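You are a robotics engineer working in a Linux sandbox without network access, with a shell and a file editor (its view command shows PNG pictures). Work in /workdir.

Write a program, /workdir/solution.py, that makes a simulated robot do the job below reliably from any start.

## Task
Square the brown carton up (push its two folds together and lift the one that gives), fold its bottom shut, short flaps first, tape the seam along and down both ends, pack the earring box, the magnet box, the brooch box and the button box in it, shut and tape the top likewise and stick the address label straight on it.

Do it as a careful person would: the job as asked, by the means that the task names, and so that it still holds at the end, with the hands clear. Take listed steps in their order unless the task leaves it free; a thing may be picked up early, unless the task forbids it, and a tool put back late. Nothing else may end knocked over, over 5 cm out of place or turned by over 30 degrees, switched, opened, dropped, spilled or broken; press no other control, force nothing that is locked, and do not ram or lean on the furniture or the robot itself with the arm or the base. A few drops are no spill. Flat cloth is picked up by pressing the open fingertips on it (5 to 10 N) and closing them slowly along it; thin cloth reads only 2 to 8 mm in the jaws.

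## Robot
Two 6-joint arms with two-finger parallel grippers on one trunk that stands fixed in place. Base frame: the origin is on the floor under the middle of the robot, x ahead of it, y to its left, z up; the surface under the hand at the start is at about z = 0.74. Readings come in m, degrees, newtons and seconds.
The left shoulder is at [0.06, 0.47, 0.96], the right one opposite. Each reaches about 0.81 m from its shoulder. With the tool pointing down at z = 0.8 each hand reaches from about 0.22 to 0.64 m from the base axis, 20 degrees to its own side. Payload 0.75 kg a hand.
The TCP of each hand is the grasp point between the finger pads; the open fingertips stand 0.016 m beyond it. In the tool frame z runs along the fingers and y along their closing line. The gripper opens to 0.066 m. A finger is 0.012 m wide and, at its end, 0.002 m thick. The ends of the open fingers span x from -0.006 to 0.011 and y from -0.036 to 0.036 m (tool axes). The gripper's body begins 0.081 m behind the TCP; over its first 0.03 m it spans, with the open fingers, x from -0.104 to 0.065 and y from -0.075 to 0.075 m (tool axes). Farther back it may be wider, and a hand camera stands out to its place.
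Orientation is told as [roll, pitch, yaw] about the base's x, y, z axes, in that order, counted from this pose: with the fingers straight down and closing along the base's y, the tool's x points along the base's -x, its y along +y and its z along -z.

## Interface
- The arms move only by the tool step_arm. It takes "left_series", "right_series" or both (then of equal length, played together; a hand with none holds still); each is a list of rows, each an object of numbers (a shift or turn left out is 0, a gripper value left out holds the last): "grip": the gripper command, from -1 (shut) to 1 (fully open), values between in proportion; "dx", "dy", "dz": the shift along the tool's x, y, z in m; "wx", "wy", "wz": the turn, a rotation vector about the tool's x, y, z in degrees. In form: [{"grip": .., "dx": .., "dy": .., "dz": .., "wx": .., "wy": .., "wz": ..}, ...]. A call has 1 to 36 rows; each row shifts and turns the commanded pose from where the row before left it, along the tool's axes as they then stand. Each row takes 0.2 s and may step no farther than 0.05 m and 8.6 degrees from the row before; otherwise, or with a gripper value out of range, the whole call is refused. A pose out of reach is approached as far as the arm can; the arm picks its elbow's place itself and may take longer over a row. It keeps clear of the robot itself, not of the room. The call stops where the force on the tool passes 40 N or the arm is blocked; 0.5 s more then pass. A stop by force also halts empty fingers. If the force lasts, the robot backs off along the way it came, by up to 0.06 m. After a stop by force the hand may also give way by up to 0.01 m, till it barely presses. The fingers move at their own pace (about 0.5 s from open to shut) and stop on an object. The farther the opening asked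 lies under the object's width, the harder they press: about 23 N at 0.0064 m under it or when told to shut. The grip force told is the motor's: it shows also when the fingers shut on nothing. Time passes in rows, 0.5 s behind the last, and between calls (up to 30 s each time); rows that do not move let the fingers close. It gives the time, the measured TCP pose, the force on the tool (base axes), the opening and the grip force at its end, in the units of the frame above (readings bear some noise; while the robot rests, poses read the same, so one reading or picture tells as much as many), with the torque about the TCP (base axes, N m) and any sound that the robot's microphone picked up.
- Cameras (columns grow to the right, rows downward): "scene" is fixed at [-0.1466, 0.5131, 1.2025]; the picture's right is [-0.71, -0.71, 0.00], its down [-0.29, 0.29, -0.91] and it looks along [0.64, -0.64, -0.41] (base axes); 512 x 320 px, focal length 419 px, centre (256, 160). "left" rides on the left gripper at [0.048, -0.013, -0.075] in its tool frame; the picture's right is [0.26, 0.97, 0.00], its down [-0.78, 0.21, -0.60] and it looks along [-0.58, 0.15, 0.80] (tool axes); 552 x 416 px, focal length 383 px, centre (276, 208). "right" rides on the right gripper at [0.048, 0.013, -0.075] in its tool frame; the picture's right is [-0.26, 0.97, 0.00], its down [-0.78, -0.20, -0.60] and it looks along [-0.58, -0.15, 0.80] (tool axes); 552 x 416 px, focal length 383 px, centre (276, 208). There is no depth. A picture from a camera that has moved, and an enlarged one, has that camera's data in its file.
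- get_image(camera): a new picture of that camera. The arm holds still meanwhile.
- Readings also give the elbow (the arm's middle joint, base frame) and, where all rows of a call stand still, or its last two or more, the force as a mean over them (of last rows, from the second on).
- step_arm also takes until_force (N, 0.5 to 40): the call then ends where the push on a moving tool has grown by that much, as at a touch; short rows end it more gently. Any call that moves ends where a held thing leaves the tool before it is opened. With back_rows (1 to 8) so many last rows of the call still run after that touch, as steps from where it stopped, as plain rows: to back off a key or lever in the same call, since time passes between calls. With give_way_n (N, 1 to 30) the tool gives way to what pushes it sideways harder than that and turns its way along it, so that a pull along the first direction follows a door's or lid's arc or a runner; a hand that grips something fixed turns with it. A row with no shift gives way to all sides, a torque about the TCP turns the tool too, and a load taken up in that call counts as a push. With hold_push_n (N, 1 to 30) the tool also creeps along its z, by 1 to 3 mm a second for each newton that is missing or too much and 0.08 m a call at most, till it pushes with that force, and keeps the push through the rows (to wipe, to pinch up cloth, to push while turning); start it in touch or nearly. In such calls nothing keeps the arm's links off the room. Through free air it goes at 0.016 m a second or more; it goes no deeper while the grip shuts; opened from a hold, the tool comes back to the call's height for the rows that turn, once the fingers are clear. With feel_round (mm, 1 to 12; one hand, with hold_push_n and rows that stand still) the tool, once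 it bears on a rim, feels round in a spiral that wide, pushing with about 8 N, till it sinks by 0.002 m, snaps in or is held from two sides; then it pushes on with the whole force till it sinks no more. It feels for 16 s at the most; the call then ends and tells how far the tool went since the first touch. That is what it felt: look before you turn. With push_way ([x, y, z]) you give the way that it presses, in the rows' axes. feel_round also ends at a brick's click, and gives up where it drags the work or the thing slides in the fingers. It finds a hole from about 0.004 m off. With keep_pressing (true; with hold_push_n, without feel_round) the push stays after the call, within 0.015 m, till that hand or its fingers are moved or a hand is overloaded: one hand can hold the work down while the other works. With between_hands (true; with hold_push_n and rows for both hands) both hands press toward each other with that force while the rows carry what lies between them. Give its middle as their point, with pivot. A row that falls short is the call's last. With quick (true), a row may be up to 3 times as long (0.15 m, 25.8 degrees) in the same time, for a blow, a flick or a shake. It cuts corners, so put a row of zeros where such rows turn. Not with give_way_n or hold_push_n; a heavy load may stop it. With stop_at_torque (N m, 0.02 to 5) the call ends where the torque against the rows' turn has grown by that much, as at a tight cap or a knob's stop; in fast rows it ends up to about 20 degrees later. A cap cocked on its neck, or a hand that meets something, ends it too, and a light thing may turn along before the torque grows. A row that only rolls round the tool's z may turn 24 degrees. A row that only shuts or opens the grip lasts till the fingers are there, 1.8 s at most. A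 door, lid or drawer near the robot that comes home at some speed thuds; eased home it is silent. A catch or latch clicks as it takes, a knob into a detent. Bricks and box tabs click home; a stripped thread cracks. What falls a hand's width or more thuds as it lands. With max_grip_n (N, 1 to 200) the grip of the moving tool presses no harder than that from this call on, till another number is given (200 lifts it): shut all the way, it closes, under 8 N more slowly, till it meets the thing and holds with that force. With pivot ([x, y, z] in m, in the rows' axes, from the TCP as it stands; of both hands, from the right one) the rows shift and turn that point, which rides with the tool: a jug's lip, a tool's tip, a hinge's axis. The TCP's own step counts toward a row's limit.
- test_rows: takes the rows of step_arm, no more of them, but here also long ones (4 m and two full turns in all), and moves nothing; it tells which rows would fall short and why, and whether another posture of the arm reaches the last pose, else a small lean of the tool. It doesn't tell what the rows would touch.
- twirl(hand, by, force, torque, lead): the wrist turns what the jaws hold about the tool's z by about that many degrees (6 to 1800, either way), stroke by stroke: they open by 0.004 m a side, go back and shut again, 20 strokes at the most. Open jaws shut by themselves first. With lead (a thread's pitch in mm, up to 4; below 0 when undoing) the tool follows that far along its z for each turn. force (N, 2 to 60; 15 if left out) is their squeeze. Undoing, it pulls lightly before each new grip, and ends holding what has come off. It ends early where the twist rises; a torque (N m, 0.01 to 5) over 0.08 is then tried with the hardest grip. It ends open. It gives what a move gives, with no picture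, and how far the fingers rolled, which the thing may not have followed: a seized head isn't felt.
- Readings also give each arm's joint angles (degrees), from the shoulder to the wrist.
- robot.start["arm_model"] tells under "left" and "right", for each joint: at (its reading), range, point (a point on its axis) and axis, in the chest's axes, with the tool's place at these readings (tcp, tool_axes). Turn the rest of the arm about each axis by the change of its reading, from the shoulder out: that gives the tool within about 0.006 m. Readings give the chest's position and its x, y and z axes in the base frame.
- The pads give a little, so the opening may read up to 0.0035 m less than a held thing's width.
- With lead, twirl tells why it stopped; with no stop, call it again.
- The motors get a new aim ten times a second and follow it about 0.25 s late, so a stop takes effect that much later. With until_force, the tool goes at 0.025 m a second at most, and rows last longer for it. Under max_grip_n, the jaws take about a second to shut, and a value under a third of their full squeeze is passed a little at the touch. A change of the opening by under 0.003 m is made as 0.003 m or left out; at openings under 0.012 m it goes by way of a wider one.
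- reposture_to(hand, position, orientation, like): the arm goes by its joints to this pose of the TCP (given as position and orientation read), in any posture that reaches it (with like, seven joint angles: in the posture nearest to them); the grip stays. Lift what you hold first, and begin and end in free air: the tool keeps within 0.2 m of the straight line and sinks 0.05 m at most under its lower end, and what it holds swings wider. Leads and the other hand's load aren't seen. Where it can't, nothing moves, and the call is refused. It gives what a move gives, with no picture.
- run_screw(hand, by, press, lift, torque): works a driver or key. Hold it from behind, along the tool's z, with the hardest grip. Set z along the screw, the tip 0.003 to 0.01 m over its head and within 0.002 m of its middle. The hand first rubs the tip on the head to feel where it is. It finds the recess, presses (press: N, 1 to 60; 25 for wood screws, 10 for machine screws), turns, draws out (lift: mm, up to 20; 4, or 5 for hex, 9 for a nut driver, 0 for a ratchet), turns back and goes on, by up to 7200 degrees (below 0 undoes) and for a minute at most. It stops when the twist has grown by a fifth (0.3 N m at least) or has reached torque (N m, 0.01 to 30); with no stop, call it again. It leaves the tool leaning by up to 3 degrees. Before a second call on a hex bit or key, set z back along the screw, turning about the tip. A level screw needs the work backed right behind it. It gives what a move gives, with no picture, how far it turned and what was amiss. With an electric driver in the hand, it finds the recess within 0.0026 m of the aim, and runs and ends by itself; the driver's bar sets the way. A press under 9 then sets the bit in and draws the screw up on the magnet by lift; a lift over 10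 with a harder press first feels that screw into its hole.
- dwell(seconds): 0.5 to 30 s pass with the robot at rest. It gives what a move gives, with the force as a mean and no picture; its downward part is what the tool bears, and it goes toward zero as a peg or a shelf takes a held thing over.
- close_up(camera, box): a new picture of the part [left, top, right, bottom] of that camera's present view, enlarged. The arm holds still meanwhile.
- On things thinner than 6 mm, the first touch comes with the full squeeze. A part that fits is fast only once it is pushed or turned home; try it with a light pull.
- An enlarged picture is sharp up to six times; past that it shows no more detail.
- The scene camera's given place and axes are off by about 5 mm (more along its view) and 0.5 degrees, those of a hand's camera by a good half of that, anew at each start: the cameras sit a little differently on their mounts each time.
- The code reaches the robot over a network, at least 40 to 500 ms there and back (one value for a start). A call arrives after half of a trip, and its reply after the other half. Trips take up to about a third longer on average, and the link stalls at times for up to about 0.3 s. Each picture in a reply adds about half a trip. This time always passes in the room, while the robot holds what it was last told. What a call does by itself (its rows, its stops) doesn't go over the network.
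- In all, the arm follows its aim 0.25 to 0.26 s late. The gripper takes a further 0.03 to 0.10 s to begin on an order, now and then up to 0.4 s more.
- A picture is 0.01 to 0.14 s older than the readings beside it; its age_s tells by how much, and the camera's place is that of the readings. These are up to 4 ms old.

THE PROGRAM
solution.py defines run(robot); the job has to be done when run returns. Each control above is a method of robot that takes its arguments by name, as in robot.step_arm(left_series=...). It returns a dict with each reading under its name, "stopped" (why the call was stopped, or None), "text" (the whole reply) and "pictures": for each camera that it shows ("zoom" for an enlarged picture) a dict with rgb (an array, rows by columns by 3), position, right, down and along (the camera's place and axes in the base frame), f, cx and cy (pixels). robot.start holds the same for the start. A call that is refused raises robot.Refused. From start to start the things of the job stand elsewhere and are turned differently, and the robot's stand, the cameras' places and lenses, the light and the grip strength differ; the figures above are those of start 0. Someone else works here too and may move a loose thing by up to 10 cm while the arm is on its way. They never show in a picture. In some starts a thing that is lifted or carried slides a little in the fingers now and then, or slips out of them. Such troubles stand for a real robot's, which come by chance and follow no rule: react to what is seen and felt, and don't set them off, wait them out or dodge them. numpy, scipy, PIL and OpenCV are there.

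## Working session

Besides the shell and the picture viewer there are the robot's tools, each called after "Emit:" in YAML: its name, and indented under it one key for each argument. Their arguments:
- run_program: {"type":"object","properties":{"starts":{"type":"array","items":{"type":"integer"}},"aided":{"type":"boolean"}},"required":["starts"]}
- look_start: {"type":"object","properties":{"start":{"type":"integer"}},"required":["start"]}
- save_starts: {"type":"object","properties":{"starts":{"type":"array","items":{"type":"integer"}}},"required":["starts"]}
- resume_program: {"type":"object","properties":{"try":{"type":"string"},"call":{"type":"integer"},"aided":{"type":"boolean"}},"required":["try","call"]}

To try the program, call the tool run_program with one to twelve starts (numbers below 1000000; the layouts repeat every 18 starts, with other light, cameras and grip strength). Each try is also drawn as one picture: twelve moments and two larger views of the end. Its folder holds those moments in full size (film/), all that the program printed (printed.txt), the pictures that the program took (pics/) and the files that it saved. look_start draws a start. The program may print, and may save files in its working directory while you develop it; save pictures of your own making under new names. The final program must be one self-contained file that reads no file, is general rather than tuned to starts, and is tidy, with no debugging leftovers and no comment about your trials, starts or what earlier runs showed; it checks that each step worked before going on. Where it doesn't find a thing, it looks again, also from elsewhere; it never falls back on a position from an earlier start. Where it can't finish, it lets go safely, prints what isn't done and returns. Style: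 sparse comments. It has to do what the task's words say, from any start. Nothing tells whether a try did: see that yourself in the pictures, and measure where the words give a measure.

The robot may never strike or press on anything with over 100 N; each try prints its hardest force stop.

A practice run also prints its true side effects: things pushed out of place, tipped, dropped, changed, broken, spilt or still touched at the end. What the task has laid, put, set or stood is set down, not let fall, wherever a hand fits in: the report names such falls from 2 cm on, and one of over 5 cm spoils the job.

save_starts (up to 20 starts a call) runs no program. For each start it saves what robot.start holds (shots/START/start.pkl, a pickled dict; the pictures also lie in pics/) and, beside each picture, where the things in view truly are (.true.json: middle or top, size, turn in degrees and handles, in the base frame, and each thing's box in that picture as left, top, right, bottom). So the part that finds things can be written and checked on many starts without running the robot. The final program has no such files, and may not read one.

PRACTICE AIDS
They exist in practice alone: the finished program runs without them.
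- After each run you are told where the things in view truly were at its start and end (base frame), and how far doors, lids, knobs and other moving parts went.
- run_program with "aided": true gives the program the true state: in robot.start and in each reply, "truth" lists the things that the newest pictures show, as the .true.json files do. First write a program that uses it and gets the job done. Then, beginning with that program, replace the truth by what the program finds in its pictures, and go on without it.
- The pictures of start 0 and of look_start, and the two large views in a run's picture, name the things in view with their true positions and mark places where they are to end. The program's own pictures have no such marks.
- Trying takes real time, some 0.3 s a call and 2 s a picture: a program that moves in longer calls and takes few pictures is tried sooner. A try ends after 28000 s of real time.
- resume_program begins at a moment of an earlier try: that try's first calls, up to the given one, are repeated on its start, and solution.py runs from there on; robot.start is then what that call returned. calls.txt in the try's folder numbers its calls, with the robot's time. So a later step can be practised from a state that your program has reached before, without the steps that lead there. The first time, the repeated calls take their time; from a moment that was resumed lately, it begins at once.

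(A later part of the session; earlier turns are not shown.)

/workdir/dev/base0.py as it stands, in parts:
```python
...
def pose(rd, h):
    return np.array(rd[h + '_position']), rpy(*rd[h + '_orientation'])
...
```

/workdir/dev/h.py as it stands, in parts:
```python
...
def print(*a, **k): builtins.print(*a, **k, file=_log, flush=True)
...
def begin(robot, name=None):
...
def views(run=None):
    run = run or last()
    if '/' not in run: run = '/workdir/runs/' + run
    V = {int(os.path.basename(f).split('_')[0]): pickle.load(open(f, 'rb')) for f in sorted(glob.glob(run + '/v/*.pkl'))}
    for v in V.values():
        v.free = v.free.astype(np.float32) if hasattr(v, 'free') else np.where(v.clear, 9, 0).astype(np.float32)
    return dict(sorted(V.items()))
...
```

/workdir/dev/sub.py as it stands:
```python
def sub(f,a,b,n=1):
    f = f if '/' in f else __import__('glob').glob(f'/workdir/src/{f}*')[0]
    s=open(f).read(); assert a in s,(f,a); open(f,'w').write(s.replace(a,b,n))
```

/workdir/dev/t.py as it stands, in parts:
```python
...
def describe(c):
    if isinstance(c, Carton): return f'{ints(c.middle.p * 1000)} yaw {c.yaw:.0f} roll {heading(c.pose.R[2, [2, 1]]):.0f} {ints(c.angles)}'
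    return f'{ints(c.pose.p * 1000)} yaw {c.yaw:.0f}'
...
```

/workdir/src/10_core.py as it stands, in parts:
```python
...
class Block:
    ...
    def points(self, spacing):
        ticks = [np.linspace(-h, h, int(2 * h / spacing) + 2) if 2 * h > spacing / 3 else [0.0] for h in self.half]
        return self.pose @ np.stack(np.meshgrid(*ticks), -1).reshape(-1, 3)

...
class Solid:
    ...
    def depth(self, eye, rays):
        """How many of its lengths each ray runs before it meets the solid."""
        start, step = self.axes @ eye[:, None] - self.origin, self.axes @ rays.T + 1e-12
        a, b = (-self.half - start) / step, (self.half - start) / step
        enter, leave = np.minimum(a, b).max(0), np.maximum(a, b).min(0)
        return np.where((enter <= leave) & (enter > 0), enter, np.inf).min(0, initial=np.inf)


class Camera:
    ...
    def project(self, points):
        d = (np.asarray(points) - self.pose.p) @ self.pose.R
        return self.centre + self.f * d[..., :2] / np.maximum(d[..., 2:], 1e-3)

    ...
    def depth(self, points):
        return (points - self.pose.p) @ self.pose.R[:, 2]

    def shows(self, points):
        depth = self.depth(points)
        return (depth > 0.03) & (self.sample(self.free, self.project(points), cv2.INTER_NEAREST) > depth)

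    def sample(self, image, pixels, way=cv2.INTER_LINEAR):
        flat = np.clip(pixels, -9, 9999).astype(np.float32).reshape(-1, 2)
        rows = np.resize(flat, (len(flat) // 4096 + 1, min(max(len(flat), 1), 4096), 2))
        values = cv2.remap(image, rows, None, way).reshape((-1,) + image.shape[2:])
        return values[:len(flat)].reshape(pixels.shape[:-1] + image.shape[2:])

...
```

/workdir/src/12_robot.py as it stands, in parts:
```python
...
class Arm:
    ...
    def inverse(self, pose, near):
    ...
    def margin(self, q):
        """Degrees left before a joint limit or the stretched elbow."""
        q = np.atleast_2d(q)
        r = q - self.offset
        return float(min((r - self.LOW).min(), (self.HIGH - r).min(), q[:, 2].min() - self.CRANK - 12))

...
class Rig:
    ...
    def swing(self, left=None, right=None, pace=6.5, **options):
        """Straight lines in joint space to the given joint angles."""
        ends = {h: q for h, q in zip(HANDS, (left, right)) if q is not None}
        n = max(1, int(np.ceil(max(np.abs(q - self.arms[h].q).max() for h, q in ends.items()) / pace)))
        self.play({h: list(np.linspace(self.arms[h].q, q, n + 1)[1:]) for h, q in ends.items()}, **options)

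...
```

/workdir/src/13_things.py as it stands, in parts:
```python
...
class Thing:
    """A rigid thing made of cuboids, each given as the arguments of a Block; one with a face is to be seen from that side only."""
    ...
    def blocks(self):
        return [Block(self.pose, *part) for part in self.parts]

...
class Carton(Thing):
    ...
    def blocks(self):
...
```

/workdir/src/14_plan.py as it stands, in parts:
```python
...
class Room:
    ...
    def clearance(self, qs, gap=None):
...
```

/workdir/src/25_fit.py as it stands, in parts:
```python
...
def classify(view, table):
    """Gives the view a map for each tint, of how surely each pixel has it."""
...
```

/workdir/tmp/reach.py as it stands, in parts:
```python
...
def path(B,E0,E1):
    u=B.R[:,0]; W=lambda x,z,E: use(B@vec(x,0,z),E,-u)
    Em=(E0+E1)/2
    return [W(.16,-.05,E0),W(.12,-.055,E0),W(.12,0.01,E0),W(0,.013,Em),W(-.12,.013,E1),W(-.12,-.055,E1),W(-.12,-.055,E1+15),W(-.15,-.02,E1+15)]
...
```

```bash
cd /workdir; cat src/48_label.py src/49_work.py; cat dev/t.py
```

```text
    # ------------------------------------------------------------ label

    PINCHES = [(abs(tilt - 22) / 50, tilt, twist) for tilt in (22, 28, 35) for twist in (90, -90)]

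    def pinched(self, tilt):
        """The frame of the label on the feeder, once the fingers have bent its free end up."""
        return self.things['feeder'].pose @ with_point(spin(2, 90) @ spin(1, tilt), 0.014 * X, vec(0, -0.0695, 0.0755))

    def pinch_way(self, tilt, twist):
        on = self.pinched(tilt) @ with_point(spin(1, -90) @ DOWN @ spin(2, twist), TIP, 0.014 * X)
        back = -self.things['feeder'].pose.R[:, 1]
        return {'left': [on + 0.04 * back + 0.004 * Z, on, on + 0.008 * back + 0.035 * Z, on + 0.03 * back + 0.08 * Z]}

    def take_label(self):
        self.pinch = self.reach('feeder', self.pinch_way, self.PINCHES, 'take the label', 0.022)
        _, on, *away = self.pinch_way(*self.pinch)['left']
        self.move(left=on, step=0.008, rest=1)
        self.settle('left')
        self.grip('left', 0, rest=4, max_grip_n=200)
        self.hold('left', 'label', Label(self.left.now @ on.inv @ self.pinched(self.pinch[0]), 14))
        self.move(left=away, step=0.008, rest=1)

    def return_label(self):
        way = lambda: {'left': self.pinch_way(*self.pinch)['left'][::-1]}
        self.enter(way, [(0,)], 'put the label back', touch=['feeder'])
        self.along(way(), np.s_[1:3], step=0.008, rest=1)
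        self.let_go('left', 0.022)
        self.along(way(), np.s_[3:], step=0.005, rest=1)

    def label_way(self, side, tilt):
        """The label's far end comes down first, and the rest is laid down in an arc round it."""
        label = self.left.load[1]
        touching = with_point(spin(1, tilt), label.pose.inv @ label.joints()[-1].p, 0 * Z)
        arc = [Pose((-np.sqrt(0.1128 ** 2 - z * z), 0, z), touching.R) for z in np.linspace(touching.p[2], 0.016, 7)]
        place = self.carton.lid @ Pose((Label.LONG / 2, side * 0.034, 0))
        return {'left': [place @ pose @ label.pose.inv for pose in [touching + 0.025 * Z, touching + 0.003 * Z] + arc[1:]]}

    def dab(self, lean, u, v):
        """The right fingertips, 0.04 apart, stand on either side of this place, counted from the label's middle."""
        middle = flat(*self.things['label'].middle.p[:2], self.carton.yaw, self.carton.lid.p[2])
        return middle @ with_point(spin(0, lean) @ spin(2, 90) @ DOWN, TIP + 0.006 * X, vec(u, v, 0))

    def press_label(self):
        """Holds the far half of the label down; gives the lean, and how far the surface lies beyond its aim."""
        way = lambda lean: {'right': [self.dab(lean, 0.025, 0) + Z * up for up in (0.04, 0)]}
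        options = [(abs(lean - 30) / 100, lean) for lean in (30, 20, 40)]
        lean, = self.enter(way, options, 'press the label down', 0.04, ['carton', 'label'], beside=[self.left.q])
        self.settle('right')
        on = self.dab(lean, 0.025, 0)
        return lean, self.press('right', on, -12 * Z, on @ TIP, 0.008)

    def lay_label(self):
        options = [(abs(tilt - 27) / 40 + 0.1 * (side > 0), side, tilt) for side in (1, -1) for tilt in (27, 33, 40)]
        self.enter(self.label_way, options, 'hold the label up', touch=['carton'])
        self.observe('label')
        side, tilt = self.reach('carton', self.label_way, options, 'lay the label')
        poses = self.label_way(side, tilt)['left']
        self.move(left=poses[1], step=0.008, rest=1)
        self.settle('left')
        self.move(left=poses[2:], step=0.006, rest=1)
        self.settle('left')
        self.left.load, self.left.held = None, np.zeros((0, 4))
        self.things['label'] = Label(self.carton.lid @ Pose((-Label.LONG / 2, side * 0.034, 0.0003)))
        try:
            self.press_label()
        finally:
            self.move(left=poses[-1] + 0.004 * Z, grip=-0.6, rest=3)
            self.move(left=poses[-1] + 0.008 * Z - 0.045 * self.carton.lid.R[:, 0], step=0.005, rest=1)
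        self.lift_off('right', height=0.03)
        self.withdraw('left')

    def stick_label(self):
        if 'label' not in self.things:
            self.bring(-180, self.station(), near=0.03)
            if not self.left.load:
                self.take_label()
            self.lay_label()
        self.observe('label')
        lean, beyond = self.press_label()
        for v, u in product((0.022, 0, -0.024), (0.028, 0.009, -0.009, -0.028)):
            on = self.dab(lean, u, v) - beyond * Z
            self.move(right=[self.right.now + 0.015 * Z, on + 0.015 * Z, on, self.right.bearing(on, -12 * Z, on @ TIP)], step=0.012, rest=2)
        self.lift_off('right')
        self.observe('carton')
        self.observe('label')
        label = self.things['label']
        outside = np.abs(self.carton.lid.inv @ label.corner_points()) - (Carton.END, Carton.SIDE, 0.002)
        if outside.max() > 0.003 or abs(wrap(label.yaw - self.carton.yaw, 90)) > 5:
            raise Trouble('the label does not lie straight on the top')

    # ------------------------------------------------------------ the whole

    PACKING = [(abs(y - 0.04) * 4 + (0.385 - x) * 4 + abs(yaw + 84) / 150, x, y, yaw)
               for x, y, yaw in product((0.385, 0.37), (0.04, 0.03), (-84, -77))]

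    def open_carton(self):
        """The carton as it will stand to be packed."""
        place = self.PACKING[0][1:]
        return self.carton.sheared(90).resting(*place, 0).folded(0, -35).folded(1, 0).resting(*place, 0)

    def clear_boxes(self):
        for attempt in range(8):
            waiting = [name for name in BOXES if self.things[name].pose.p[1] < 0.195
                       or not self.can_take(name, 'left', True, {'carton': self.open_carton()}, 0.3 if attempt < 5 else 0.1)]
            if not waiting:
                return
            self.park(max(waiting, key=lambda name: self.things[name].pose.p[1] + bool(self.can_take(name, 'left'))))

    def erect(self):
        if self.carton.roll == 90:
            self.square()
        self.bring(0, self.bench())

    def fill(self):
        for name in BOXES:
            for attempt in range(3):
                if name in self.things:
                    spread = self.carton.upper[::2].max() < -28
                    self.bring(-180, self.PACKING, near=0.025 if spread else 0.01)
                    if not spread:
                        self.long_flaps(-75)
                    self.pack(name)
            if name in self.things:
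                raise Trouble(f'the {name} does not get into the carton')

    def steps(self):
        return [('find the things', self.explore), ('make room', self.clear_boxes), ('square the carton up', self.erect),
                ('fold the bottom shut', lambda: self.shut(self.bench())), ('tape the bottom', self.seal),
                ('turn the carton over', lambda: self.bring(-180, self.bench())), ('pack the boxes', self.fill),
                ('fold the top shut', lambda: self.shut(self.PACKING)), ('tape the top', self.seal), ('stick the label on', self.stick_label)]

    def back_off(self, hand):
        """Takes the hand off whatever it touches; tape that is being laid is drawn out till it tears."""
        arm, room = self.arms[hand], Room(self, hand)
        if self.unrolling and self.holder('gun') is arm:
            u, _, z = self.carton.lid.inv @ self.known('gun').pose @ ROLLER
            out = arm.now + self.carton.lid.R[:, 0] * np.sign(u) * 0.025 * (z < 0.005)
            self.move(right=[out, out + 0.15 * Z], step=0.008, rest=1)
        elif room.clearance(arm.q)[0] < 0.02:
            ways = [Z] if arm.load or self.steadied else [unit(up * Z - arm.now.R[:, 2]) for up in (0.4, 0.1, 9)]
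            goals = [arm.inverse(arm.now + 0.04 * way, arm.q) for way in ways]
            self.swing(**{hand: max(goals, key=lambda q: min(room.clearance(q)[0], arm.margin(q) / 100, 0.01))}, pace=2, rest=1)

    def find_load(self, hand):
        """Checks that the hand still has what it held, and else looks where that has fallen."""
        name, thing = self.arms[hand].load[0], self.known(self.arms[hand].load[0])
        if name == 'label':
            if not self.succeeds(self.observe, name):
                self.let_go(hand, 0.022)
                del self.things[name]
        elif not self.holds(hand):
            self.let_go(hand, 0.055)
            self.things[name] = thing.at(flat(*thing.pose.p[:2], thing.yaw, self.gun_home.p[2] if name == 'gun' else TABLE))
            (self.find_box if name in BOXES else self.observe)(name)

    def succeeds(self, action, *arguments, **more):
        try:
            action(*arguments, **more)
            return True
        except Exception as trouble:
            print(f'{action.__name__}: {trouble}')
            return False

    def recover(self):
        """Frees the hands, finds anew what they may have moved and puts down what they hold."""
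        for hand in HANDS[::-1]:
            self.succeeds(self.back_off, hand)
        self.steadied = self.unrolling = False
        for hand, arm in self.arms.items():
            self.succeeds(self.find_load if arm.load else self.withdraw, hand)
        if 'carton' in self.things:
            self.succeeds(self.observe, 'carton', angles=[k for k in self.carton.upper_index if self.carton.play[k] > 10])
        for hand, arm in self.arms.items():
            if arm.load and arm.load[0] in BOXES:
                self.succeeds(self.put_by, hand)
        if self.holder('gun'):
            self.succeeds(self.return_gun)

    def work(self):
        """Gives the names of the steps that are not done."""
        steps, failures = self.steps(), 0
        while steps and failures < 4:
            if self.succeeds(steps[0][1]):
                steps, failures = steps[1:], 0
            else:
                failures += 1
                self.recover()
        if self.holder('label'):
            self.succeeds(self.return_label)
        for hand in HANDS:
            self.succeeds(self.withdraw, hand)
        return [name for name, _ in steps]


def run(robot):
    undone = Job(robot).work()
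    print('Not done: ' + ', '.join(undone) if undone else 'The carton is packed, taped and labelled.')
"""truth helpers"""
from h import *
WALLS = ['brown carton', 'right wall', 'back wall', 'left wall']; SIDES = ['front', 'right', 'back', 'left']
def true_carton(T, guess, n=None):
    T = {k: t for k, t in T.items() if n is None or t['n'] >= n}
    c = guess.at(guess.pose); pts = []
    for k in range(4):
        if WALLS[k] in T:
            pts.append((3 * k, T[WALLS[k]]['centre']))
            if k: c.angles[0] = 180 - T[WALLS[k]]['now'] if k == 2 else T[WALLS[k]]['now']
        for e, end in enumerate(('bottom', 'top')):
            t = T.get(f'{SIDES[k]} {end} flap')
            if t: pts.append((3 * k + 1 + e, t['centre'])); c.angles[1 + k + 4 * e] = t['now']
    if len(pts) < 3: return None
    L = c.at(Pose(0 * Z)).blocks(); A = np.array([L[i].pose.p for i, _ in pts]); B = np.array([p for _, p in pts])
    def res(x): return np.r_[((Pose(x[:3], turn(x[3:]) @ guess.pose.R) @ A) - B).ravel(), x[3:] * 1e-6]
    r = least_squares(res, np.r_[guess.pose.p, 0, 0, 0], x_scale=[0.01] * 3 + [3] * 3); x = r.x
    c.pose = Pose(x[:3], turn(x[3:]) @ guess.pose.R); c.miss = np.abs(r.fun).max()
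    return c
def true_thing(g, name, n=None):
    T = g.truth
    if name == 'carton': return true_carton(T, g.things.get('carton') or Carton(Pose((0.4, -0.1, 0.8), spin(2, -90) @ spin(0, 90))), n)
    t = T.get({'gun': 'red tape gun', 'feeder': 'address label', 'leaflet': 'carton leaflet'}.get(name, name))
    if not t or (n is not None and t['n'] < n): return None
    P = tpose(t)
    if name in BOXES: return Box(name, P @ Pose(-Z * BOXES[name][2] / 2, spin(2, 90 * (name[:2] == 'br'))))
    if name == 'gun': return Thing(P, GUN)
    if name == 'feeder': return Thing(flat(*(P @ vec(0, 0.026, 0))[:2], t['yaw']), FEEDER)
    if name == 'leaflet': return leaflet(flat(*(P @ vec(0, -0.099, 0))[:2], t['yaw'] + 90))
def world(g, flat_carton=True):
    g.things = fixtures(g)
    for name in [*BOXES, 'gun', 'feeder', 'leaflet'] + ['carton'] * flat_carton:
        t = true_thing(g, name)
        if t: g.things[name] = t
        elif name == 'leaflet': g.things[name] = leaflet(flat(0.618 + 0.05 * (g.truth['address label']['centre'][0] > 0.61), -0.2, 0))
        else: print('no truth for', name)
    foot = g.things['leaflet'].pose
    if not hasattr(g, 'gun_home'): g.gun_home = g.things['gun'].pose
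    g.edge = 0.255 + 0.05 * (g.truth['address label']['centre'][0] > 0.61)
    g.depth = float(np.clip((foot @ vec(0, -0.13 - foot.p[1], 0))[0] - 0.19, 0.385, 0.44))
def describe(c):
    if isinstance(c, Carton): return f'{ints(c.middle.p * 1000)} yaw {c.yaw:.0f} roll {heading(c.pose.R[2, [2, 1]]):.0f} {ints(c.angles)}'
    return f'{ints(c.pose.p * 1000)} yaw {c.yaw:.0f}'
def find_gauge(g):
    A = []
    for name in ['carton', *BOXES]:
        T = true_thing(g, name)
        if T is None or name not in g.things: continue
        for loc in ([(0, 0, 0.013)] if name in BOXES else [(-0.1, -0.075, 0.1), (0.25, -0.075, 0.1), (-0.1, -0.075, -0.1), (0.25, -0.075, -0.1)]):
            A.append((T.pose @ vec(*loc), g.things[name].pose @ vec(*loc)))
    if len(A) < 5: return
    A = np.array(A); R = Rotation.align_vectors(A[:, 1] - A[:, 1].mean(0), A[:, 0] - A[:, 0].mean(0))[0].as_matrix()
    g.gauge = Pose(A[:, 1].mean(0) - R @ A[:, 0].mean(0), R)
def ints(v): return str(np.round(v).astype(int).tolist()).replace(', ', ',')
def versus(g, name, n):
    if not hasattr(g, 'gauge') or not g.truth: return ''
    try: T = true_thing(g, name, n)
    except Exception as e: return repr(e)
    if T is None: return 'no truth'
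    mine = g.known(name); T = T.at(g.gauge @ T.pose)
    if g.holder(name):
        t = g.truth['red tape gun' if name == 'gun' else name]
        return 'err ' + ints((mine.pose @ (Z * (BOXES[name][2] / 2 if name in BOXES else 0)) - g.gauge @ vec(*t['centre'])) * 1000)
    s = 'err ' + ints((mine.middle.p - T.middle.p) * 1000) + f' {wrap(mine.yaw - T.yaw, 90):.1f}'
    if name == 'carton': s += ' ' + ints(mine.angles - T.angles) * bool(np.abs(mine.angles - T.angles).max() > 5)
    elif name in BOXES and g.truth[name]['tilt'] > 2: s += f" TILT {g.truth[name]['tilt']}"
    return s
_fit = Fit.__init__; _best = Seer.best_fit; LAST = {}
def fit_(f, *a, **k): _fit(f, *a, **k); LAST['fit'] = f
Fit.__init__ = fit_
def best_(g, *a, **k): LAST['fit'] = f = _best(g, *a, **k); return f
Seer.best_fit = best_
def logged(f):
    def w(g, name, *a, **k):
        if DRY: return True
        n = g.n + 1; old = g.known(name); t0 = time.process_time()
        try: r = f(g, name, *a, **k)
        finally:
            F = LAST['fit']; new = g.known(name); d = np.abs(new.corner_points() - old.corner_points()).max() * 1000
            print(f"   {f.__name__[:3]} #{n}-{g.n} {name} {describe(new)} d{d:.0f} a{F.agreement:.2f}/{len(F.hits)} s{F.doubt[:3].max() * 1000:.1f}", versus(g, name, n), f'{time.process_time() - t0:.0f}s')
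        if r is False: print('   MOVED?')
        return r
    return w
Seer.observe = logged(Seer.observe); Seer.unmoved = logged(Seer.unmoved)
def tag_of(): return os.path.basename(os.getcwd()).split('start')[-1] if INRUN else 'dry'
if DRY:
    _grip = Rig.grip
    def grip(g, hand, gap, **k):
        _grip(g, hand, gap, **k); a = g.arms[hand]
        if gap == 0:
            for name, t in g.things.items():
                if name in BOXES and norm(t.pose.p - a.now.p) < 0.04: gap = t.size[1]
                if name == 'gun' and norm(t.pose.p - a.now.p) < 0.08: gap = 0.0218
        a.gap = gap; return gap
    Rig.grip = grip
    def press(g, hand, pose, force, at, most=0): g.move(**{hand: pose}); return 0.0
    Job.press = press
    Seer.glance = lambda *a, **k: []
    Job.is_taped = lambda g: g.carton.roll in g.carton.taped

NAMES = 'see clear stand shut seal turn fill shut2 seal2 label'.split()
_stock = Seer.take_stock
def stock(g, v): _stock(g, v); find_gauge(g)
Seer.take_stock = stock
_steps = Job.steps
def marked(g):
    def wrap_(name, f):
        def step(): print('==', name, g.n, g.reading['clock'], time.strftime('%H:%M')); f(); mark(g, f'{name}_{tag_of()}')
        step.__name__ = name
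        return step
    return [(n, wrap_(k, f)) for k, (n, f) in zip(NAMES, _steps(g))][NAMES.index(getattr(g, 'first', 'see')):]
def whole(g, first='see'):
    g.first = first; Job.steps = marked; print('UNDONE', g.work(), g.n, g.reading['clock'], time.strftime('%H:%M'))
def succeeds(g, action, *a, **k):
    try: action(*a, **k); return True
    except Exception as e:
        print('TROUBLE', g.n, action.__name__, repr(e)); import traceback
        print('      at', ' > '.join(f.name for f in traceback.extract_tb(e.__traceback__) if f.filename == 'm.py'))
        if not isinstance(e, Trouble): print(traceback.format_exc()[-900:])
        g.troubles = getattr(g, 'troubles', 0) + 1
        if g.troubles < 4 and not DRY: mark(g, f'trouble{g.troubles}_{tag_of()}')
        return False
Job.succeeds = succeeds
def told(f):
    def w(g, *a, **k): r = f(g, *a, **k); print(f'   {f.__name__}{short(a)} -> {r} #{g.n}'); return r
    return w
if DRY: Seer.review = lambda g: None; Seer.contains = lambda g, n: g.carton.lid.apart(g.things[n].pose)[0] < 0.12; Seer.check_grip = lambda g, n: None
else:
    Seer.contains = told(Seer.contains); Seer.follow = told(Seer.follow); Seer.check_grip = logged(Seer.check_grip)
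def steps(g, first, last=None):
    S = list(zip(NAMES, [f for _, f in g.steps()])); names = NAMES
    for name, f in S[names.index(first):names.index(last or names[-1]) + 1]:
        print('==', name, g.n); f(); mark(g, f'{name}_{tag_of()}')
def spy(g, *names):
    for name in names:
        def wrap_(f, name=name):
            def w(s, *a, **k):
                r = f(s, *a, **k)
                if not DRY:
                    n = s.n + 1; zoom_at(s, s.carton.lid.p, 0.15); c = true_thing(s, 'carton', n); t = s.truth.get('red tape gun'); e = ''
                    if s.holder('gun') and t['n'] >= n: e = 'gun true-model ' + ints(s.carton.lid.R.T @ (s.gauge @ vec(*t['centre']) - s.known('gun').pose.p) * 1000) + ' roller ' + ints(s.carton.lid.inv @ (s.known('gun').pose @ ROLLER) * 1000)
                    print(f'   {name} -> {r} #{s.n}', c and describe(c.at(s.gauge @ c.pose)), 'F', ints(s.left.force), ints(s.right.force), 'gap', s.right.gap, e)
                return r
            return w
        setattr(Job, name, wrap_(getattr(Job, name)))
def gun_state(g, tag=''):
    if DRY: return
    n = g.n + 1; g.look('right'); t = g.truth['red tape gun']; T = g.right.now; M = T @ GUN_GRIP.inv
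    c, h = M.inv @ vec(*t['centre']), M.inv @ vec(*t['handles'][0]); d = c - h
    print(f"   gun {tag} #{g.n} {'OLD' if t['n'] < n else ''} centre in model {np.round(c * 1000)} droop {np.degrees(np.arctan2(-d[2], d[0])):.1f} inplane {np.degrees(np.arctan2(d[1], d[0])) - 10.2:.1f} gap {g.right.gap} t {g.reading['clock']}")
def landmarks(g, run):
    V = list(views(run).values())[:23]
    for v in V: v.pose = g.scene.pose if v.name == 'scene' else g.arms[v.name].true_camera(v.told, v.read_q)
    F = [features(v) for v in V]; P, S = link_features(V, F, 0.005); D = []; W = []
    for i, p, u, w in S:
        f = F[int(i)]; k = np.abs(f[0] - (u, w)).sum(1).argmin()
        if norm(V[int(i)].project(P[int(p)]) - (u, w)) < 1.5: D.append(f[1][k]); W.append(P[int(p)])
    return np.array(W), np.array(D)
def locate(v, L):
    px, d = features(v); W, D = L
    cost = 2 - 2 * d @ D.T; cost[np.linalg.norm(px[:, None] - v.project(W)[None], axis=2) > 60] = 9
    k = cost.argmin(1); ok = cost.min(1) < 0.25; A, B = W[k[ok]], px[ok]; p0 = v.pose
    K = np.array([[v.f, 0, v.centre[0]], [0, v.f, v.centre[1]], [0, 0, 1]])
    if ok.sum() < 8: return None
    good, r, t, inl = cv2.solvePnPRansac(A, B, K, None, reprojectionError=1.5, iterationsCount=3000)
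    if not good: return None
    inl = inl[:, 0]; r, t = cv2.solvePnPRefineLM(A[inl], B[inl], K, None, r, t)
    return Pose(t[:, 0], cv2.Rodrigues(r)[0]).inv, len(inl)
_versus = versus
def versus(g, name, n):
    if name != 'label': return _versus(g, name, n)
    t = g.truth.get('address label'); mine = g.known(name); P = mine.corner_points()
    return f"err {ints(((P.min(0) + P.max(0)) / 2 - g.gauge @ vec(*t['centre'])) * 1000)} yaw {wrap(mine.yaw - t['yaw'] - heading(g.gauge.R[:, 0]), 90):.1f} droop {mine.angles[0]:.0f} true {t['tilt']} {t['foot_top_z']}" if t and t['n'] >= n and hasattr(g, 'gauge') else ''
```

```bash
cd /workdir; cat dev/h.py; cat dev/build.py; cat src/20_calib.py | head -80
```

```text
import re, sys, os, pickle, json, time, builtins, subprocess
sys.dont_write_bytecode = True
import glob, types
m = types.ModuleType('m'); sys.modules['m'] = m
_src = ''.join(open(f).read() for f in sorted(glob.glob('/workdir/src/*.py')))
import linecache; linecache.cache['m.py'] = (len(_src), None, _src.splitlines(True), 'm.py')
exec(compile(_src, 'm.py', 'exec'), m.__dict__)
from m import *
np.set_printoptions(precision=4, suppress=True, linewidth=200)
INRUN = '/runs/' in os.getcwd()
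_log = open('log.txt', 'w') if INRUN else None
def print(*a, **k): builtins.print(*a, **k, file=_log, flush=True)
m.print = print
_call = Rig.call
def call(s, name, **k):
    r = _call(s, name, **k); s.n = getattr(s, 'n', 0) + 1; note(s, r)
    if INRUN and name == 'step_arm' and not r.get('stopped'):
        with open('lag.txt', 'a') as f:
            for h, a in s.arms.items():
                if h + '_series' in k: f.write(' '.join(map(str, np.round(np.r_[s.n, a.side, a.inverse(a.command, a.read_q), a.read_q, a.force, r[h + '_torque'], a.drift, a.weight], 3))) + '\n')
    if r.get('stopped'): print('   STOP', s.n, r['stopped'][:150])
    extra = [l for l in r['text'].split('\n') if not l.startswith(('clock', 'left_', 'right_', 'left joints', 'right joints', 'chest', 'stops so far', 'taken', 'stopped')) and 'times; it has' not in l]
    if extra: print('   TEXT', s.n, extra)
    return r
Rig.call = call
_look = Rig.look
def look(s, name, box=None):
    v = _look(s, name, box); v.truth = {k: t for k, t in s.truth.items() if t['n'] == s.n}; v.n = s.n
    if INRUN:
        os.makedirs('v', exist_ok=True); w = copy.copy(v); w.free = w.free.astype(np.float16); pickle.dump(w, open(f'v/{s.n:03d}_{name}.pkl', 'wb'))
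    return v
Rig.look = look
def note(s, r):
    if not hasattr(s, 'truth'): s.truth = {}
    for t in r.get('truth') or []: s.truth[t['name'].replace('brown carton ', '')] = dict(t, n=getattr(s, 'n', 0))
def show(s, *hs):
    for h in hs or HANDS:
        a = s.arms[h]; T = a.now
        print(f"#{s.n} {h[0]} {np.round(T.p, 3)} err {np.round((T.p - a.goal.p) * 1000, 1)} {np.round(rotvec(T.R @ a.goal.R.T), 1)} F {np.round(a.force)} gap {a.gap} q {np.round(a.read_q).astype(int)}")
def state(s, tag=''):
    T = s.truth; c = T.get('brown carton')
    out = f"   {tag}#{s.n} carton {c['centre']} yaw {c['yaw']} tilt {c['tilt']}{'' if c['n'] == s.n else ' OLD'} " if c else f'   {tag}'
    for n, t in sorted(T.items(), key=lambda kv: kv[0].split()[1:] + kv[0].split()[:1]):
        if 'now' in t and t['n'] == s.n: out += ''.join(w[0] for w in n.split()[:2]) + f"={t['now']:.0f} "
    print(out)
def zoom_at(s, p, half):
    c = s.scene; u, v = c.project(p); r = c.f * half / ((p - c.pose.p) @ c.pose.R[:, 2])
    return s.look('scene', [max(0, u - 1.6 * r), max(0, v - r), min(512, u + 1.6 * r), min(320, v + r)])
class Stub: pass
Top = getattr(m, 'Job', None) or getattr(m, 'Seer', None) or Mover
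def mark(s, name, **extra):
    rb = s.robot; s.robot = Stub(); s.robot.start = getattr(s, 'start0', None)
    s.extra = dict(getattr(s, 'extra', {}), **extra)
    pickle.dump(s, open(f'/workdir/ck/{name}.pkl', 'wb')); s.robot = rb
    print('MARK', name, 'call', s.n, os.path.basename(os.getcwd()))
def begin(robot, name=None):
    if name:
        s = pickle.load(open(name if '/' in name else f'/workdir/ck/{name}.pkl', 'rb')); s.robot = robot; s.__class__ = Top
        if robot is None: s.robot = Stub()
        s.robot.start = s.start0
        if robot is None: s.robot.Refused = KeyError
        s.__dict__ = dict(steadied=False, unrolling=False, stacks={1: 0.0, -1: 0.0}) | s.__dict__
        for a in s.arms.values(): a.__dict__ = dict(Arm(a.name, s.start0['arm_model'][a.name]).__dict__, **a.__dict__)
        for a in s.arms.values():
            a.camera = Camera(s.start0['pictures'][a.name]); a.lens = Pose(s.start0[a.name + '_position'], rpy(*s.start0[a.name + '_orientation'])).inv @ a.camera.pose
        for t in getattr(s, 'things', {}).values():
            if isinstance(t, Carton) and not hasattr(t, 'taped'): t.taped = frozenset()
        s.things = {**getattr(s, 'things', {}), **fixtures(s)}
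        for t in s.things.values(): t.outlines = {}
        for k in BOXES:
            if k in s.things and not isinstance(s.things[k], Box): s.things[k] = Box(k, s.things[k].pose)
        if 'gun' in s.things: s.things['gun'].parts = GUN
        for a in s.arms.values():
            if a.load and a.load[0] == 'gun': a.load[1].parts = GUN; a.load[1].outlines = {}
    else:
        s = Top(robot); s.n = 0; s.start0 = robot.start; s.extra = {}; note(s, robot.start)
    return s
def fresh():
    st = pickle.load(open('/workdir/shots/0/start.pkl', 'rb')); rb = Stub(); rb.start = st
    s = Top(rb); s.start0 = st; s.n = 0; s.extra = {}; s.truth = {}
    return s
def last(k=1): return subprocess.getoutput(f'/workdir/dev/L {k}')
def views(run=None):
    run = run or last()
    if '/' not in run: run = '/workdir/runs/' + run
    V = {int(os.path.basename(f).split('_')[0]): pickle.load(open(f, 'rb')) for f in sorted(glob.glob(run + '/v/*.pkl'))}
    for v in V.values():
        v.free = v.free.astype(np.float32) if hasattr(v, 'free') else np.where(v.clear, 9, 0).astype(np.float32)
    return dict(sorted(V.items()))
def sheet(ims, cols=3, scale=1.0, out='/workdir/tmp/m.png', labels=None):
    from PIL import Image, ImageDraw
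    L = []
    for i, a in enumerate(ims):
        lab = labels[i] if labels else ''
        if hasattr(a, 'rgb'): lab = lab or f'{getattr(a, "n", "")} {getattr(a, "name", "")}'; a = a.rgb
        im = Image.fromarray(a).convert('RGB'); im = im.resize((int(im.width * scale), int(im.height * scale)), Image.LANCZOS)
        ImageDraw.Draw(im).text((3, 3), lab, fill=(255, 255, 0)); L.append(im)
    w = max(i.width for i in L); rows = [L[i:i + cols] for i in range(0, len(L), cols)]; hs = [max(i.height for i in r) for r in rows]
    W = Image.new('RGB', (w * min(cols, len(L)), sum(hs)))
    for j, r in enumerate(rows):
        for i, im in enumerate(r): W.paste(im, (i * w, sum(hs[:j])))
    W.save(out)
def up(v, k):
    w = Stub(); w.rgb = cv2.resize(cv2.convertScaleAbs(v.rgb, alpha=1.25), None, fx=k, fy=k, interpolation=cv2.INTER_CUBIC); w.v = v; w.k = k; w.n = getattr(v, 'n', ''); w.name = getattr(v, 'name', '')
    return w
def line(w, P, col=(255, 0, 0), closed=False):
    P = np.asarray(P)
    if (((P - w.v.pose.p) @ w.v.pose.R[:, 2]) < 0.005).any(): return
    uv = (w.v.project(P) + 0.5) * w.k - 0.5
    cv2.polylines(w.rgb, [np.round(np.clip(uv, -9000, 9000) * 16).astype(np.int32)], closed, col, 1, cv2.LINE_AA, 4)
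def cuboid(w, T, lo, hi, col=(255, 0, 0)):
    for z in (lo[2], hi[2]): line(w, T @ np.array([[lo[0], lo[1], z], [hi[0], lo[1], z], [hi[0], hi[1], z], [lo[0], hi[1], z]]), col, True)
    for x in (lo[0], hi[0]):
        for y in (lo[1], hi[1]): line(w, T @ np.array([[x, y, lo[2]], [x, y, hi[2]]]), col)
def tpose(t): return Pose(t['centre'], turn(Z * t['yaw']))
def cam_mount(g, hand):
    a0 = Pose(g.start0[hand + '_position'], rpy(*g.start0[hand + '_orientation']))
    return a0.inv @ Camera(g.start0['pictures'][hand]).pose @ g.arms[hand].mount
def shot(g, hand, p, half):
    a = g.arms[hand]; v = Camera(g.start0['pictures'][hand]); v.pose = a.now @ cam_mount(g, hand)
    c = v.project(p); r = v.f * half / norm(p - v.pose.p)
    return g.look(hand, [max(0, c[0] - 1.33 * r), max(0, c[1] - r), min(552, c[0] + 1.33 * r), min(416, c[1] + r)])
def gaze(g, hand, R, at, dist):
    """tool pose with axes R whose camera sees `at` between the fingertips"""
    M = cam_mount(g, hand); d = unit(vec(-0.012, 0, 0.016) - M.p)
    return Pose(at - R @ (M.p + d * dist), R)
def rect(v, T, z, x0, x1, y0, y1, res=0.0005, grid=0.02):
    xs = np.arange(x0, x1, res); ys = np.arange(y1, y0, -res)
    P = np.stack([*np.meshgrid(xs, ys), np.full((len(ys), len(xs)), z)], -1)
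    uv = v.project(T @ P).astype(np.float32)
    im = cv2.remap(cv2.convertScaleAbs(v.rgb, alpha=1.25), uv[..., 0], uv[..., 1], cv2.INTER_LINEAR)
    if grid:
        for x in np.arange(np.ceil(x0 / grid), x1 / grid) * grid:
            c = int(round((x - x0) / res)); im[::3, min(c, im.shape[1] - 1)] = (0, 255, 255); cv2.putText(im, f'{x*1000:.0f}', (c + 1, 9), 0, 0.3, (255, 255, 0))
        for y in np.arange(np.ceil(y0 / grid), y1 / grid) * grid:
            c = int(round((y1 - y) / res)); im[min(c, im.shape[0] - 1), ::3] = (0, 255, 255); cv2.putText(im, f'{y*1000:.0f}', (0, c - 1), 0, 0.3, (255, 255, 0))
    return im
DRY = bool(os.environ.get('DRY'))
if DRY:
    _play = Rig.play
    def play(s, tracks, **k):
        for h, t in tracks.items():
            a = s.arms[h]; Q = np.array([a.q] + t); mg = [a.margin(q) for q in Q]; i = int(np.argmin(mg))
            jump = np.abs(np.diff(Q, axis=0)).max()
            flag = mg[i] < 3 or jump > 14 or np.abs(Q[:, 4]).min() < 8
            if flag or os.environ['DRY'] == '2': builtins.print(f"#{s.n + 1} {h[0]} n={len(t)} end {np.round(Q[-1]).astype(int)} margin {mg[i]:.0f} at {np.round(Q[i]).astype(int)} jump {jump:.0f} q5min {np.abs(Q[:, 4]).min():.0f} {'<<<' if flag else ''}")
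        return _play(s, tracks, **k)
    Rig.play = play
    def call(s, name, **k):
        s.n += 1
        for a in s.arms.values(): a.read_q = a.q - a.offset; a.read = a.forward(a.read_q)
        return dict(s.reading, stopped=None, text='', pictures={n: s.start0['pictures'][k.get('camera', 'scene')] for n in ('left', 'right', 'scene', 'zoom')})
    Rig.call = call
    _rep = Rig.reposture
    def mark(s, name, **k):
        if 'LAYOUT' in os.environ: pickle.dump(s, open(f"/workdir/ck/dry_{name.rsplit('_', 1)[0]}_{os.environ['LAYOUT']}.pkl", 'wb'))
    def show(*a): pass
    def state(*a): pass
def why(g, hand, poses, gap=None, touch=(), instead=None, beside=()):
    a = g.arms[hand]; out = []
    for q in a.postures(poses[0]):
        qs = a.track(poses, q); c, r = a.body(qs, each(gap, hand)); worst = []
        for name, t in {**g.things, **(instead or {})}.items():
            if not t: continue
            d = Solid(t.blocks()).distance(c.reshape(-1, 3)).reshape(len(c), -1) - r
            if name in touch: d = d[:, :27]
            worst.append((round(d.min() * 1000), name, int(d.min(0).argmin()), f'{d.min(1).argmin()}/{len(qs)}'))
        o = g.arms[HANDS[1 - HANDS.index(hand)]]
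        for k, oq in enumerate(beside): d = between((c, r), o.body(oq)) - 0.01; worst.append((round(d.min() * 1000), 'arm', int(d.min(0).argmin()), k))
        k = int(np.argmin([a.margin(x) for x in qs]))
        out.append(f'm {a.margin(qs):.0f} {np.round(qs[k]).astype(int)} q5 {np.abs(qs[:, 4]).min():.0f} {min(worst)}')
    return ' | '.join(out)
def short(o): return re.sub(r'<bound method Job.(\w+) of [^>]*>>', r'\1', short_(o))
def short_(o): return re.sub(r'np.(?:float|int)64\(([^)]*)\)', r'\1', re.sub(r'(\.\d{3})\d+', r'\1', str(o)))
_enter = Mover.enter
def enter_(s, way, options, what, gap=None, touch=(), instead=None, beside=(), **k):
    t0 = time.process_time(); keep = Mover.choose; got = []
    def choose(*a, **kk):
        r = keep(*a, **kk); Mover.choose = keep
        if r:
            sc = {h[0]: (round(s.arms[h].margin(qs)), round(1000 * Room(s, h, touch, instead, beside).clearance(qs, each(gap, h)).min())) for h, qs in r[1].items()}
            print(f'#{s.n} {what}:', short(r[0]), str(sc).replace("'", ''), f'{time.process_time() - t0:.0f}s')
        else:
            shown = 0
            for o in sorted(options, key=lambda o: o[0]):
                w = way(*o[1:])
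                if w and shown < 3:
                    shown += 1
                    for h, p in w.items(): print('  WHY', what, short(o), h, why(s, h, p, gap, touch, instead, beside))
        return r
    Mover.choose = choose
    return _enter(s, way, options, what, gap, touch, instead, beside, **k)
Mover.enter = enter_
_path = Room.path
def path_(s, a, b, margin, u, n):
    r = _path(s, a, b, margin, u, n); c = s.clearance(np.array([a, b])) * 1000
    if (r is None and u) or (r and c.min() < -6): print(f'   path {s.arm.name} {margin} {"FAILED" if r is None else len(r)} ends {c.round()}')
    return r
Room.path = path_
import glob,sys
src=''.join(open(f).read() for f in sorted(glob.glob('/workdir/src/*.py')))
open('/workdir/dev/m.py','w').write(src)
if len(sys.argv)>1: open('/workdir/solution.py','w').write(src)


# ---------------------------------------------------------------- calibration

def features(view):
    grey = cv2.cvtColor(view.rgb, cv2.COLOR_RGB2GRAY)
    grey = cv2.convertScaleAbs(grey, alpha=200.0 / max(np.percentile(grey, 98), 20))
    points, marks = cv2.SIFT_create(1500, contrastThreshold=0.012).detectAndCompute(grey, (view.free > 8).astype(np.uint8))
    if marks is None:
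        return np.zeros((0, 2)), np.zeros((0, 128), np.float32)
    return np.array([k.pt for k in points]) - 0.25, np.sqrt(marks / (marks.sum(1, keepdims=True) + 1e-9))


def link_features(views, found, slack):
    """Tracks of features that look alike and whose rays meet within slack (radians)."""
    rays = [v.rays(f[0]) for v, f in zip(views, found)]
    rays = [r / np.linalg.norm(r, axis=1, keepdims=True) for r in rays]
    links = []
    for i, a in enumerate(views):
        for j, b in enumerate(views[:i]):
            base = b.pose.p - a.pose.p
            if min(len(rays[i]), len(rays[j])) < 2 or norm(base) < 0.01:
                continue
            cost = 2 - 2 * found[i][1] @ found[j][1].T
            planes = np.cross(base, rays[i])
            planes /= np.linalg.norm(planes, axis=1, keepdims=True)
            cost[np.abs(planes @ rays[j].T) > slack] = 4
            best = cost.argmin(1)
            two = np.partition(cost, 1, axis=1)
            own = np.arange(len(best))
            good = (two[:, 0] < 0.55 * np.minimum(two[:, 1], 0.45)) & (cost.argmin(0)[best] == own)
            own, best = own[good], best[good]
            if slack > 0.02:
                if len(own) < 10:
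                    continue
                flat = lambda v, px: (px - v.centre) / v.f
                kept = cv2.findEssentialMat(flat(a, found[i][0][own]), flat(b, found[j][0][best]), np.eye(3),
                                            cv2.RANSAC, 0.999, 1.2 / a.f)[1]
                if kept is None or kept.sum() < 10:
                    continue
                own, best = own[kept[:, 0] > 0], best[kept[:, 0] > 0]
            links += [((i, int(m)), (j, int(n))) for m, n in zip(own, best)]
    groups = {}
    for a, b in links:
        ga, gb = groups.setdefault(a, {a[0]: a[1]}), groups.setdefault(b, {b[0]: b[1]})
        if ga is not gb and not ga.keys() & gb.keys():
            ga.update(gb)
            groups.update({item: ga for item in gb.items()})
    points, sightings = [], []
    for group in {id(g): g for g in groups.values()}.values():
        across = [np.eye(3) - np.outer(rays[i][k], rays[i][k]) for i, k in group.items()]
        if np.linalg.eigvalsh(sum(across))[0] < 0.01:
            continue
        p = np.linalg.solve(sum(across), sum(Q @ views[i].pose.p for Q, i in zip(across, group)))
        if TABLE - 0.08 < p[2] < 1.1 and 0.2 < p[0] < 1.0:
            sightings += [(i, len(points), *found[i][0][k]) for i, k in group.items()]
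            points.append(p)
    return np.array(points), np.array(sightings)


def adjust(rig, views, points, sightings, blur):
    """Bundle adjustment of the joint offsets, the camera mounts and the scene camera."""
    which, point, pixels = sightings[:, 0].astype(int), sightings[:, 1].astype(int), sightings[:, 2:]
    focal = np.array([v.f for v in views])[which, None]
    centre = np.array([v.centre for v in views])[which]
    spread = np.r_[np.tile([1.0, 1.0, 1.0, 3.0, 3.0, 4.0] + [0.004] * 3 + [0.25] * 3, 2), [0.007] * 3, [0.5] * 3]
    scene_told = Camera(rig.robot.start['pictures']['scene']).pose

    def state():
        parts = [np.r_[a.offset, a.mount.p, rotvec(a.mount.R)] for a in rig.arms.values()]
        d = scene_told.inv @ rig.scene.pose
        return np.r_[parts[0], parts[1], d.p, rotvec(d.R)]

    def apply(x):
        for arm, v in zip(rig.arms.values(), x[:24].reshape(2, 12)):
            arm.offset, arm.mount = v[:6].copy(), Pose(v[6:9], turn(v[9:]))
        rig.scene.pose = scene_told @ Pose(x[24:27], turn(x[27:]))
        for v in views:
            v.pose = rig.scene.pose if v.name == 'scene' else rig.arms[v.name].true_camera(v.told, v.read_q)
```

```bash
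cd /workdir; (time FAULT=1 timeout 560 dev/all label 0 1 2 3 4 5 6 7) 2>&1 | cut -c1-200
```

```text
0: == label 467 61.3 03:48 ok (26s)
1: == fill 294 65.9 03:48 UNDONE
    294 fill Trouble('no way to pick the earring box up') @fill > pack > park > take_box > reach
    294 fill Trouble('no way to pick the earring box up') @fill > pack > park > take_box > reach
    294 fill Trouble('no way to pick the earring box up') @fill > pack > park > take_box > reach (29s)
       WHY pick the earring box up (0.0, 180, 0, 22, 0, 0) left m -13 [ -53   80   12   12  108 -147] q5 108 (-21, 'carton', 34, '2/6') | m -13 [ -53   80   12 -168 -108   33] q5 108 (-21, 'carton', 3
2: == label 491 59.1 03:49 ok (31s)
3: == label 418 43.0 03:49 ok (30s)
4: == label 425 42.9 03:49 ok (32s)
5: == label 469 65.9 03:49 done
    141 back_off Trouble('a place is out of reach of the right arm @back_off (35s)
6: == label 509 47.6 03:50 done
    238 back_off Trouble('a place is out of reach of the right arm @back_off (34s)
7: == label 533 45.4 03:50 done
    274 back_off Trouble('a place is out of reach of the right arm @back_off (28s)

real	2m3.593s
user	4m1.592s
sys	0m1.637s
```

```bash
cd /workdir; PYTHONPATH=dev python3 - <<'E'
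from sub import sub
sub('49', """            goals = [arm.inverse(arm.now + 0.04 * way, arm.q) for way in ways]
            self.swing(**{hand: max(goals, key=lambda q: min(room.clearance(q)[0], arm.margin(q) / 100, 0.01))}, pace=2, rest=1)
""", """            goals = [arm.inverse(arm.now + length * way, arm.q) for length in (0.04, 0.02, 0) for way in ways]
            self.swing(**{hand: max(goals, key=lambda q: (arm.margin(q) > -2, min(room.clearance(q)[0], 0.01)))}, pace=2, rest=1)
""")
E
cat > tmp/o1.py <<'E'
import sys; sys.path.insert(0,'/workdir/dev')
from t import *
V=views('073_start1'); g=begin(None,'fill_1')
print([ (n,v.name) for n,v in V.items() if 540<n<632])
carton=g.things['carton']; print(describe(carton), g.things.keys())
inside = Thing(carton.lid - 0.06 * Z, [((-0.1, -0.07, 0), (0.1, 0.07, 0))])
spots, walls = inside.blocks()[0].points(0.005), Solid(carton.blocks())
for n,v in V.items():
    if 540<n<632:
        classify(v,g.tables[v.name])
        shown = spots[v.shows(spots) & (walls.depth(v.pose.p, spots - v.pose.p) > 1)]
        if len(shown): print(n,v.name,len(shown),[int((v.sample(v.tints[name], v.project(shown)) > 0.6).sum()) for name in BOXES])
E
python3 tmp/o1.py 2>&1 | cut -c1-900; grep -n "pack the\|pick the" runs/073_start1/log.txt | cut -c1-100
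```

```text
[(541, 'scene'), (547, 'left'), (548, 'right'), (549, 'scene'), (554, 'right'), (555, 'scene'), (558, 'left'), (559, 'scene'), (561, 'left'), (562, 'right'), (563, 'scene'), (571, 'left'), (572, 'right'), (573, 'scene'), (578, 'left'), (579, 'right'), (580, 'scene'), (583, 'left'), (584, 'right'), (585, 'scene'), (592, 'left'), (593, 'right'), (594, 'scene'), (601, 'left'), (602, 'right'), (603, 'scene'), (606, 'left'), (607, 'right'), (608, 'scene'), (618, 'left'), (619, 'right'), (620, 'scene'), (628, 'left'), (629, 'right'), (630, 'scene')]
[384,28,794] yaw -87 roll -180 [88,90,90,90,90,-41,4,-44,-2] dict_keys(['table', 'robot', 'beyond', 'leaflet', 'feeder', 'carton', 'gun'])
547 left 96 [0, 0, 0, 0]
549 scene 20 [0, 0, 0, 0]
558 left 798 [93, 0, 0, 0]
559 scene 20 [0, 0, 0, 0]
571 left 167 [0, 150, 0, 0]
573 scene 20 [0, 0, 0, 0]
578 left 77 [0, 23, 0, 0]
580 scene 20 [0, 0, 0, 0]
592 left 109 [2, 0, 42, 0]
594 scene 20 [0, 0, 0, 0]
601 left 50 [0, 0, 20, 0]
618 left 207 [3, 0, 0, 179]
620 scene 20 [0, 0, 0, 0]
628 left 117 [0, 0, 0, 22]
630 scene 20 [0, 0, 0, 10]
14:#536 pick the earring box up: [90, 22, 0, 0] {l: (12, 11)} 0s
16:#545 pack the earring box: [] {l: (16, 6)} 0s
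19:#559 pick the magnet box up: [180, 22, 0, 0] {l: (32, 9)} 0s
21:#568 pack the magnet box: [] {l: (7, 10)} 0s
24:#580 pick the brooch box up: [180, 22, 0, 0] {l: (15, 24)} 0s
26:#589 pack the brooch box: [] {l: (19, 15)} 0s
29:#603 pick the button box up: [180, 22, 0, 0] {l: (41, 7)} 0s
31:#615 pack the button box: [] {l: (8, 10)} 0s
```

```bash
cd /workdir/runs; for d in 044* 045* 052* 065* 073* 080*; do f=$(ls -tr $d/v/* 2>/dev/null| head -1); l=$(ls -tr $d/v/* 2>/dev/null | tail -1); [ -n "$f" ] && echo $d $(date -r $f +%d.%T) $(date -r $l +%T) $(basename $f) $(basename $l) $(tail -1 $d/calls.txt | cut -c1-50); done; nproc; free -g; df -h /workdir | tail -1; du -sh 065_start1; ps aux --sort=-%cpu | head -5 | cut -c1-150
```

```text
045_start0 28.17:54:44 17:55:17 004_left.pkl 036_scene.pkl 36 51.2 s get_image
045_start1 28.17:54:56 17:55:31 004_left.pkl 036_scene.pkl 36 55.5 s get_image
045_start2 28.17:54:55 17:55:27 004_left.pkl 036_scene.pkl 36 50.3 s get_image
045_start3 28.17:54:44 17:55:14 004_left.pkl 036_scene.pkl 36 43.3 s get_image
045_start4 28.17:54:56 17:55:25 004_left.pkl 036_scene.pkl 36 43.1 s get_image
045_start5 28.17:54:45 17:55:20 004_left.pkl 036_scene.pkl 36 54.1 s get_image
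045_start6 28.17:54:55 17:55:27 004_left.pkl 036_scene.pkl 36 48.3 s get_image
045_start7 28.17:55:06 17:55:36 004_left.pkl 036_scene.pkl 36 45.9 s get_image
045_start8 28.17:54:43 17:55:13 004_left.pkl 036_scene.pkl 36 44.0 s get_image
052_start10 28.18:29:46 18:30:18 004_left.pkl 036_scene.pkl 36 51.0 s get_image
052_start11 28.18:29:54 18:30:24 004_left.pkl 036_scene.pkl 36 44.9 s get_image
052_start12 28.18:29:32 18:30:02 004_left.pkl 036_scene.pkl 36 42.9 s get_image
052_start13 28.18:29:43 18:30:13 004_left.pkl 036_scene.pkl 36 46.4 s get_image
052_start14 28.18:29:45 18:30:19 004_left.pkl 036_scene.pkl 36 52.9 s get_image
052_start15 28.18:29:44 18:30:16 004_left.pkl 036_scene.pkl 36 49.0 s get_image
052_start16 28.18:29:32 18:30:04 004_left.pkl 036_scene.pkl 36 46.6 s get_image
052_start17 28.18:29:32 18:30:10 004_left.pkl 036_scene.pkl 36 56.4 s get_image
052_start9 28.18:29:32 18:30:04 004_left.pkl 036_scene.pkl 36 48.3 s get_image
065_start0 28.20:46:29 20:52:20 004_left.pkl 129_scene.pkl 137 254.7 s step_arm
065_start1 28.20:46:28 20:58:48 004_left.pkl 213_scene.pkl 213 460.4 s close_up
065_start2 28.20:46:27 20:58:57 004_left.pkl 229_scene.pkl 229 455.4 s close_up
065_start5 28.20:46:27 20:58:26 004_left.pkl 225_scene.pkl 225 457.9 s close_up
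073_start1 28.23:06:39 23:28:35 490_left.pkl 758_scene.pkl 758 1653.8 s close_up
080_start1 29.03:23:57 03:32:35 445_left.pkl 506_right.pkl 506 1092.7 s get_image
2
               total        used        free      shared  buff/cache   available
Mem:               3           0           1           0           1           3
Swap:              0           0           0
/dev/vda        252G  9.7G   72G  12% /
136M	065_start1
USER       PID %CPU %MEM    VSZ   RSS TTY      STAT START   TIME COMMAND
agent     2408  6.9  0.0   5616  2868 ?        S    03:50   0:00 bash /dev/fd/3
root         1  0.3  0.3  65076 12728 ?        S<Ll 02:25   0:19 /process_api --firecracker-init --addr 0.0.0.0:2024 --max-ws-buffer-size 32768 --bloc
root      1958  0.2  0.0      0     0 ?        I    03:23   0:03 [kdamond.0]
```

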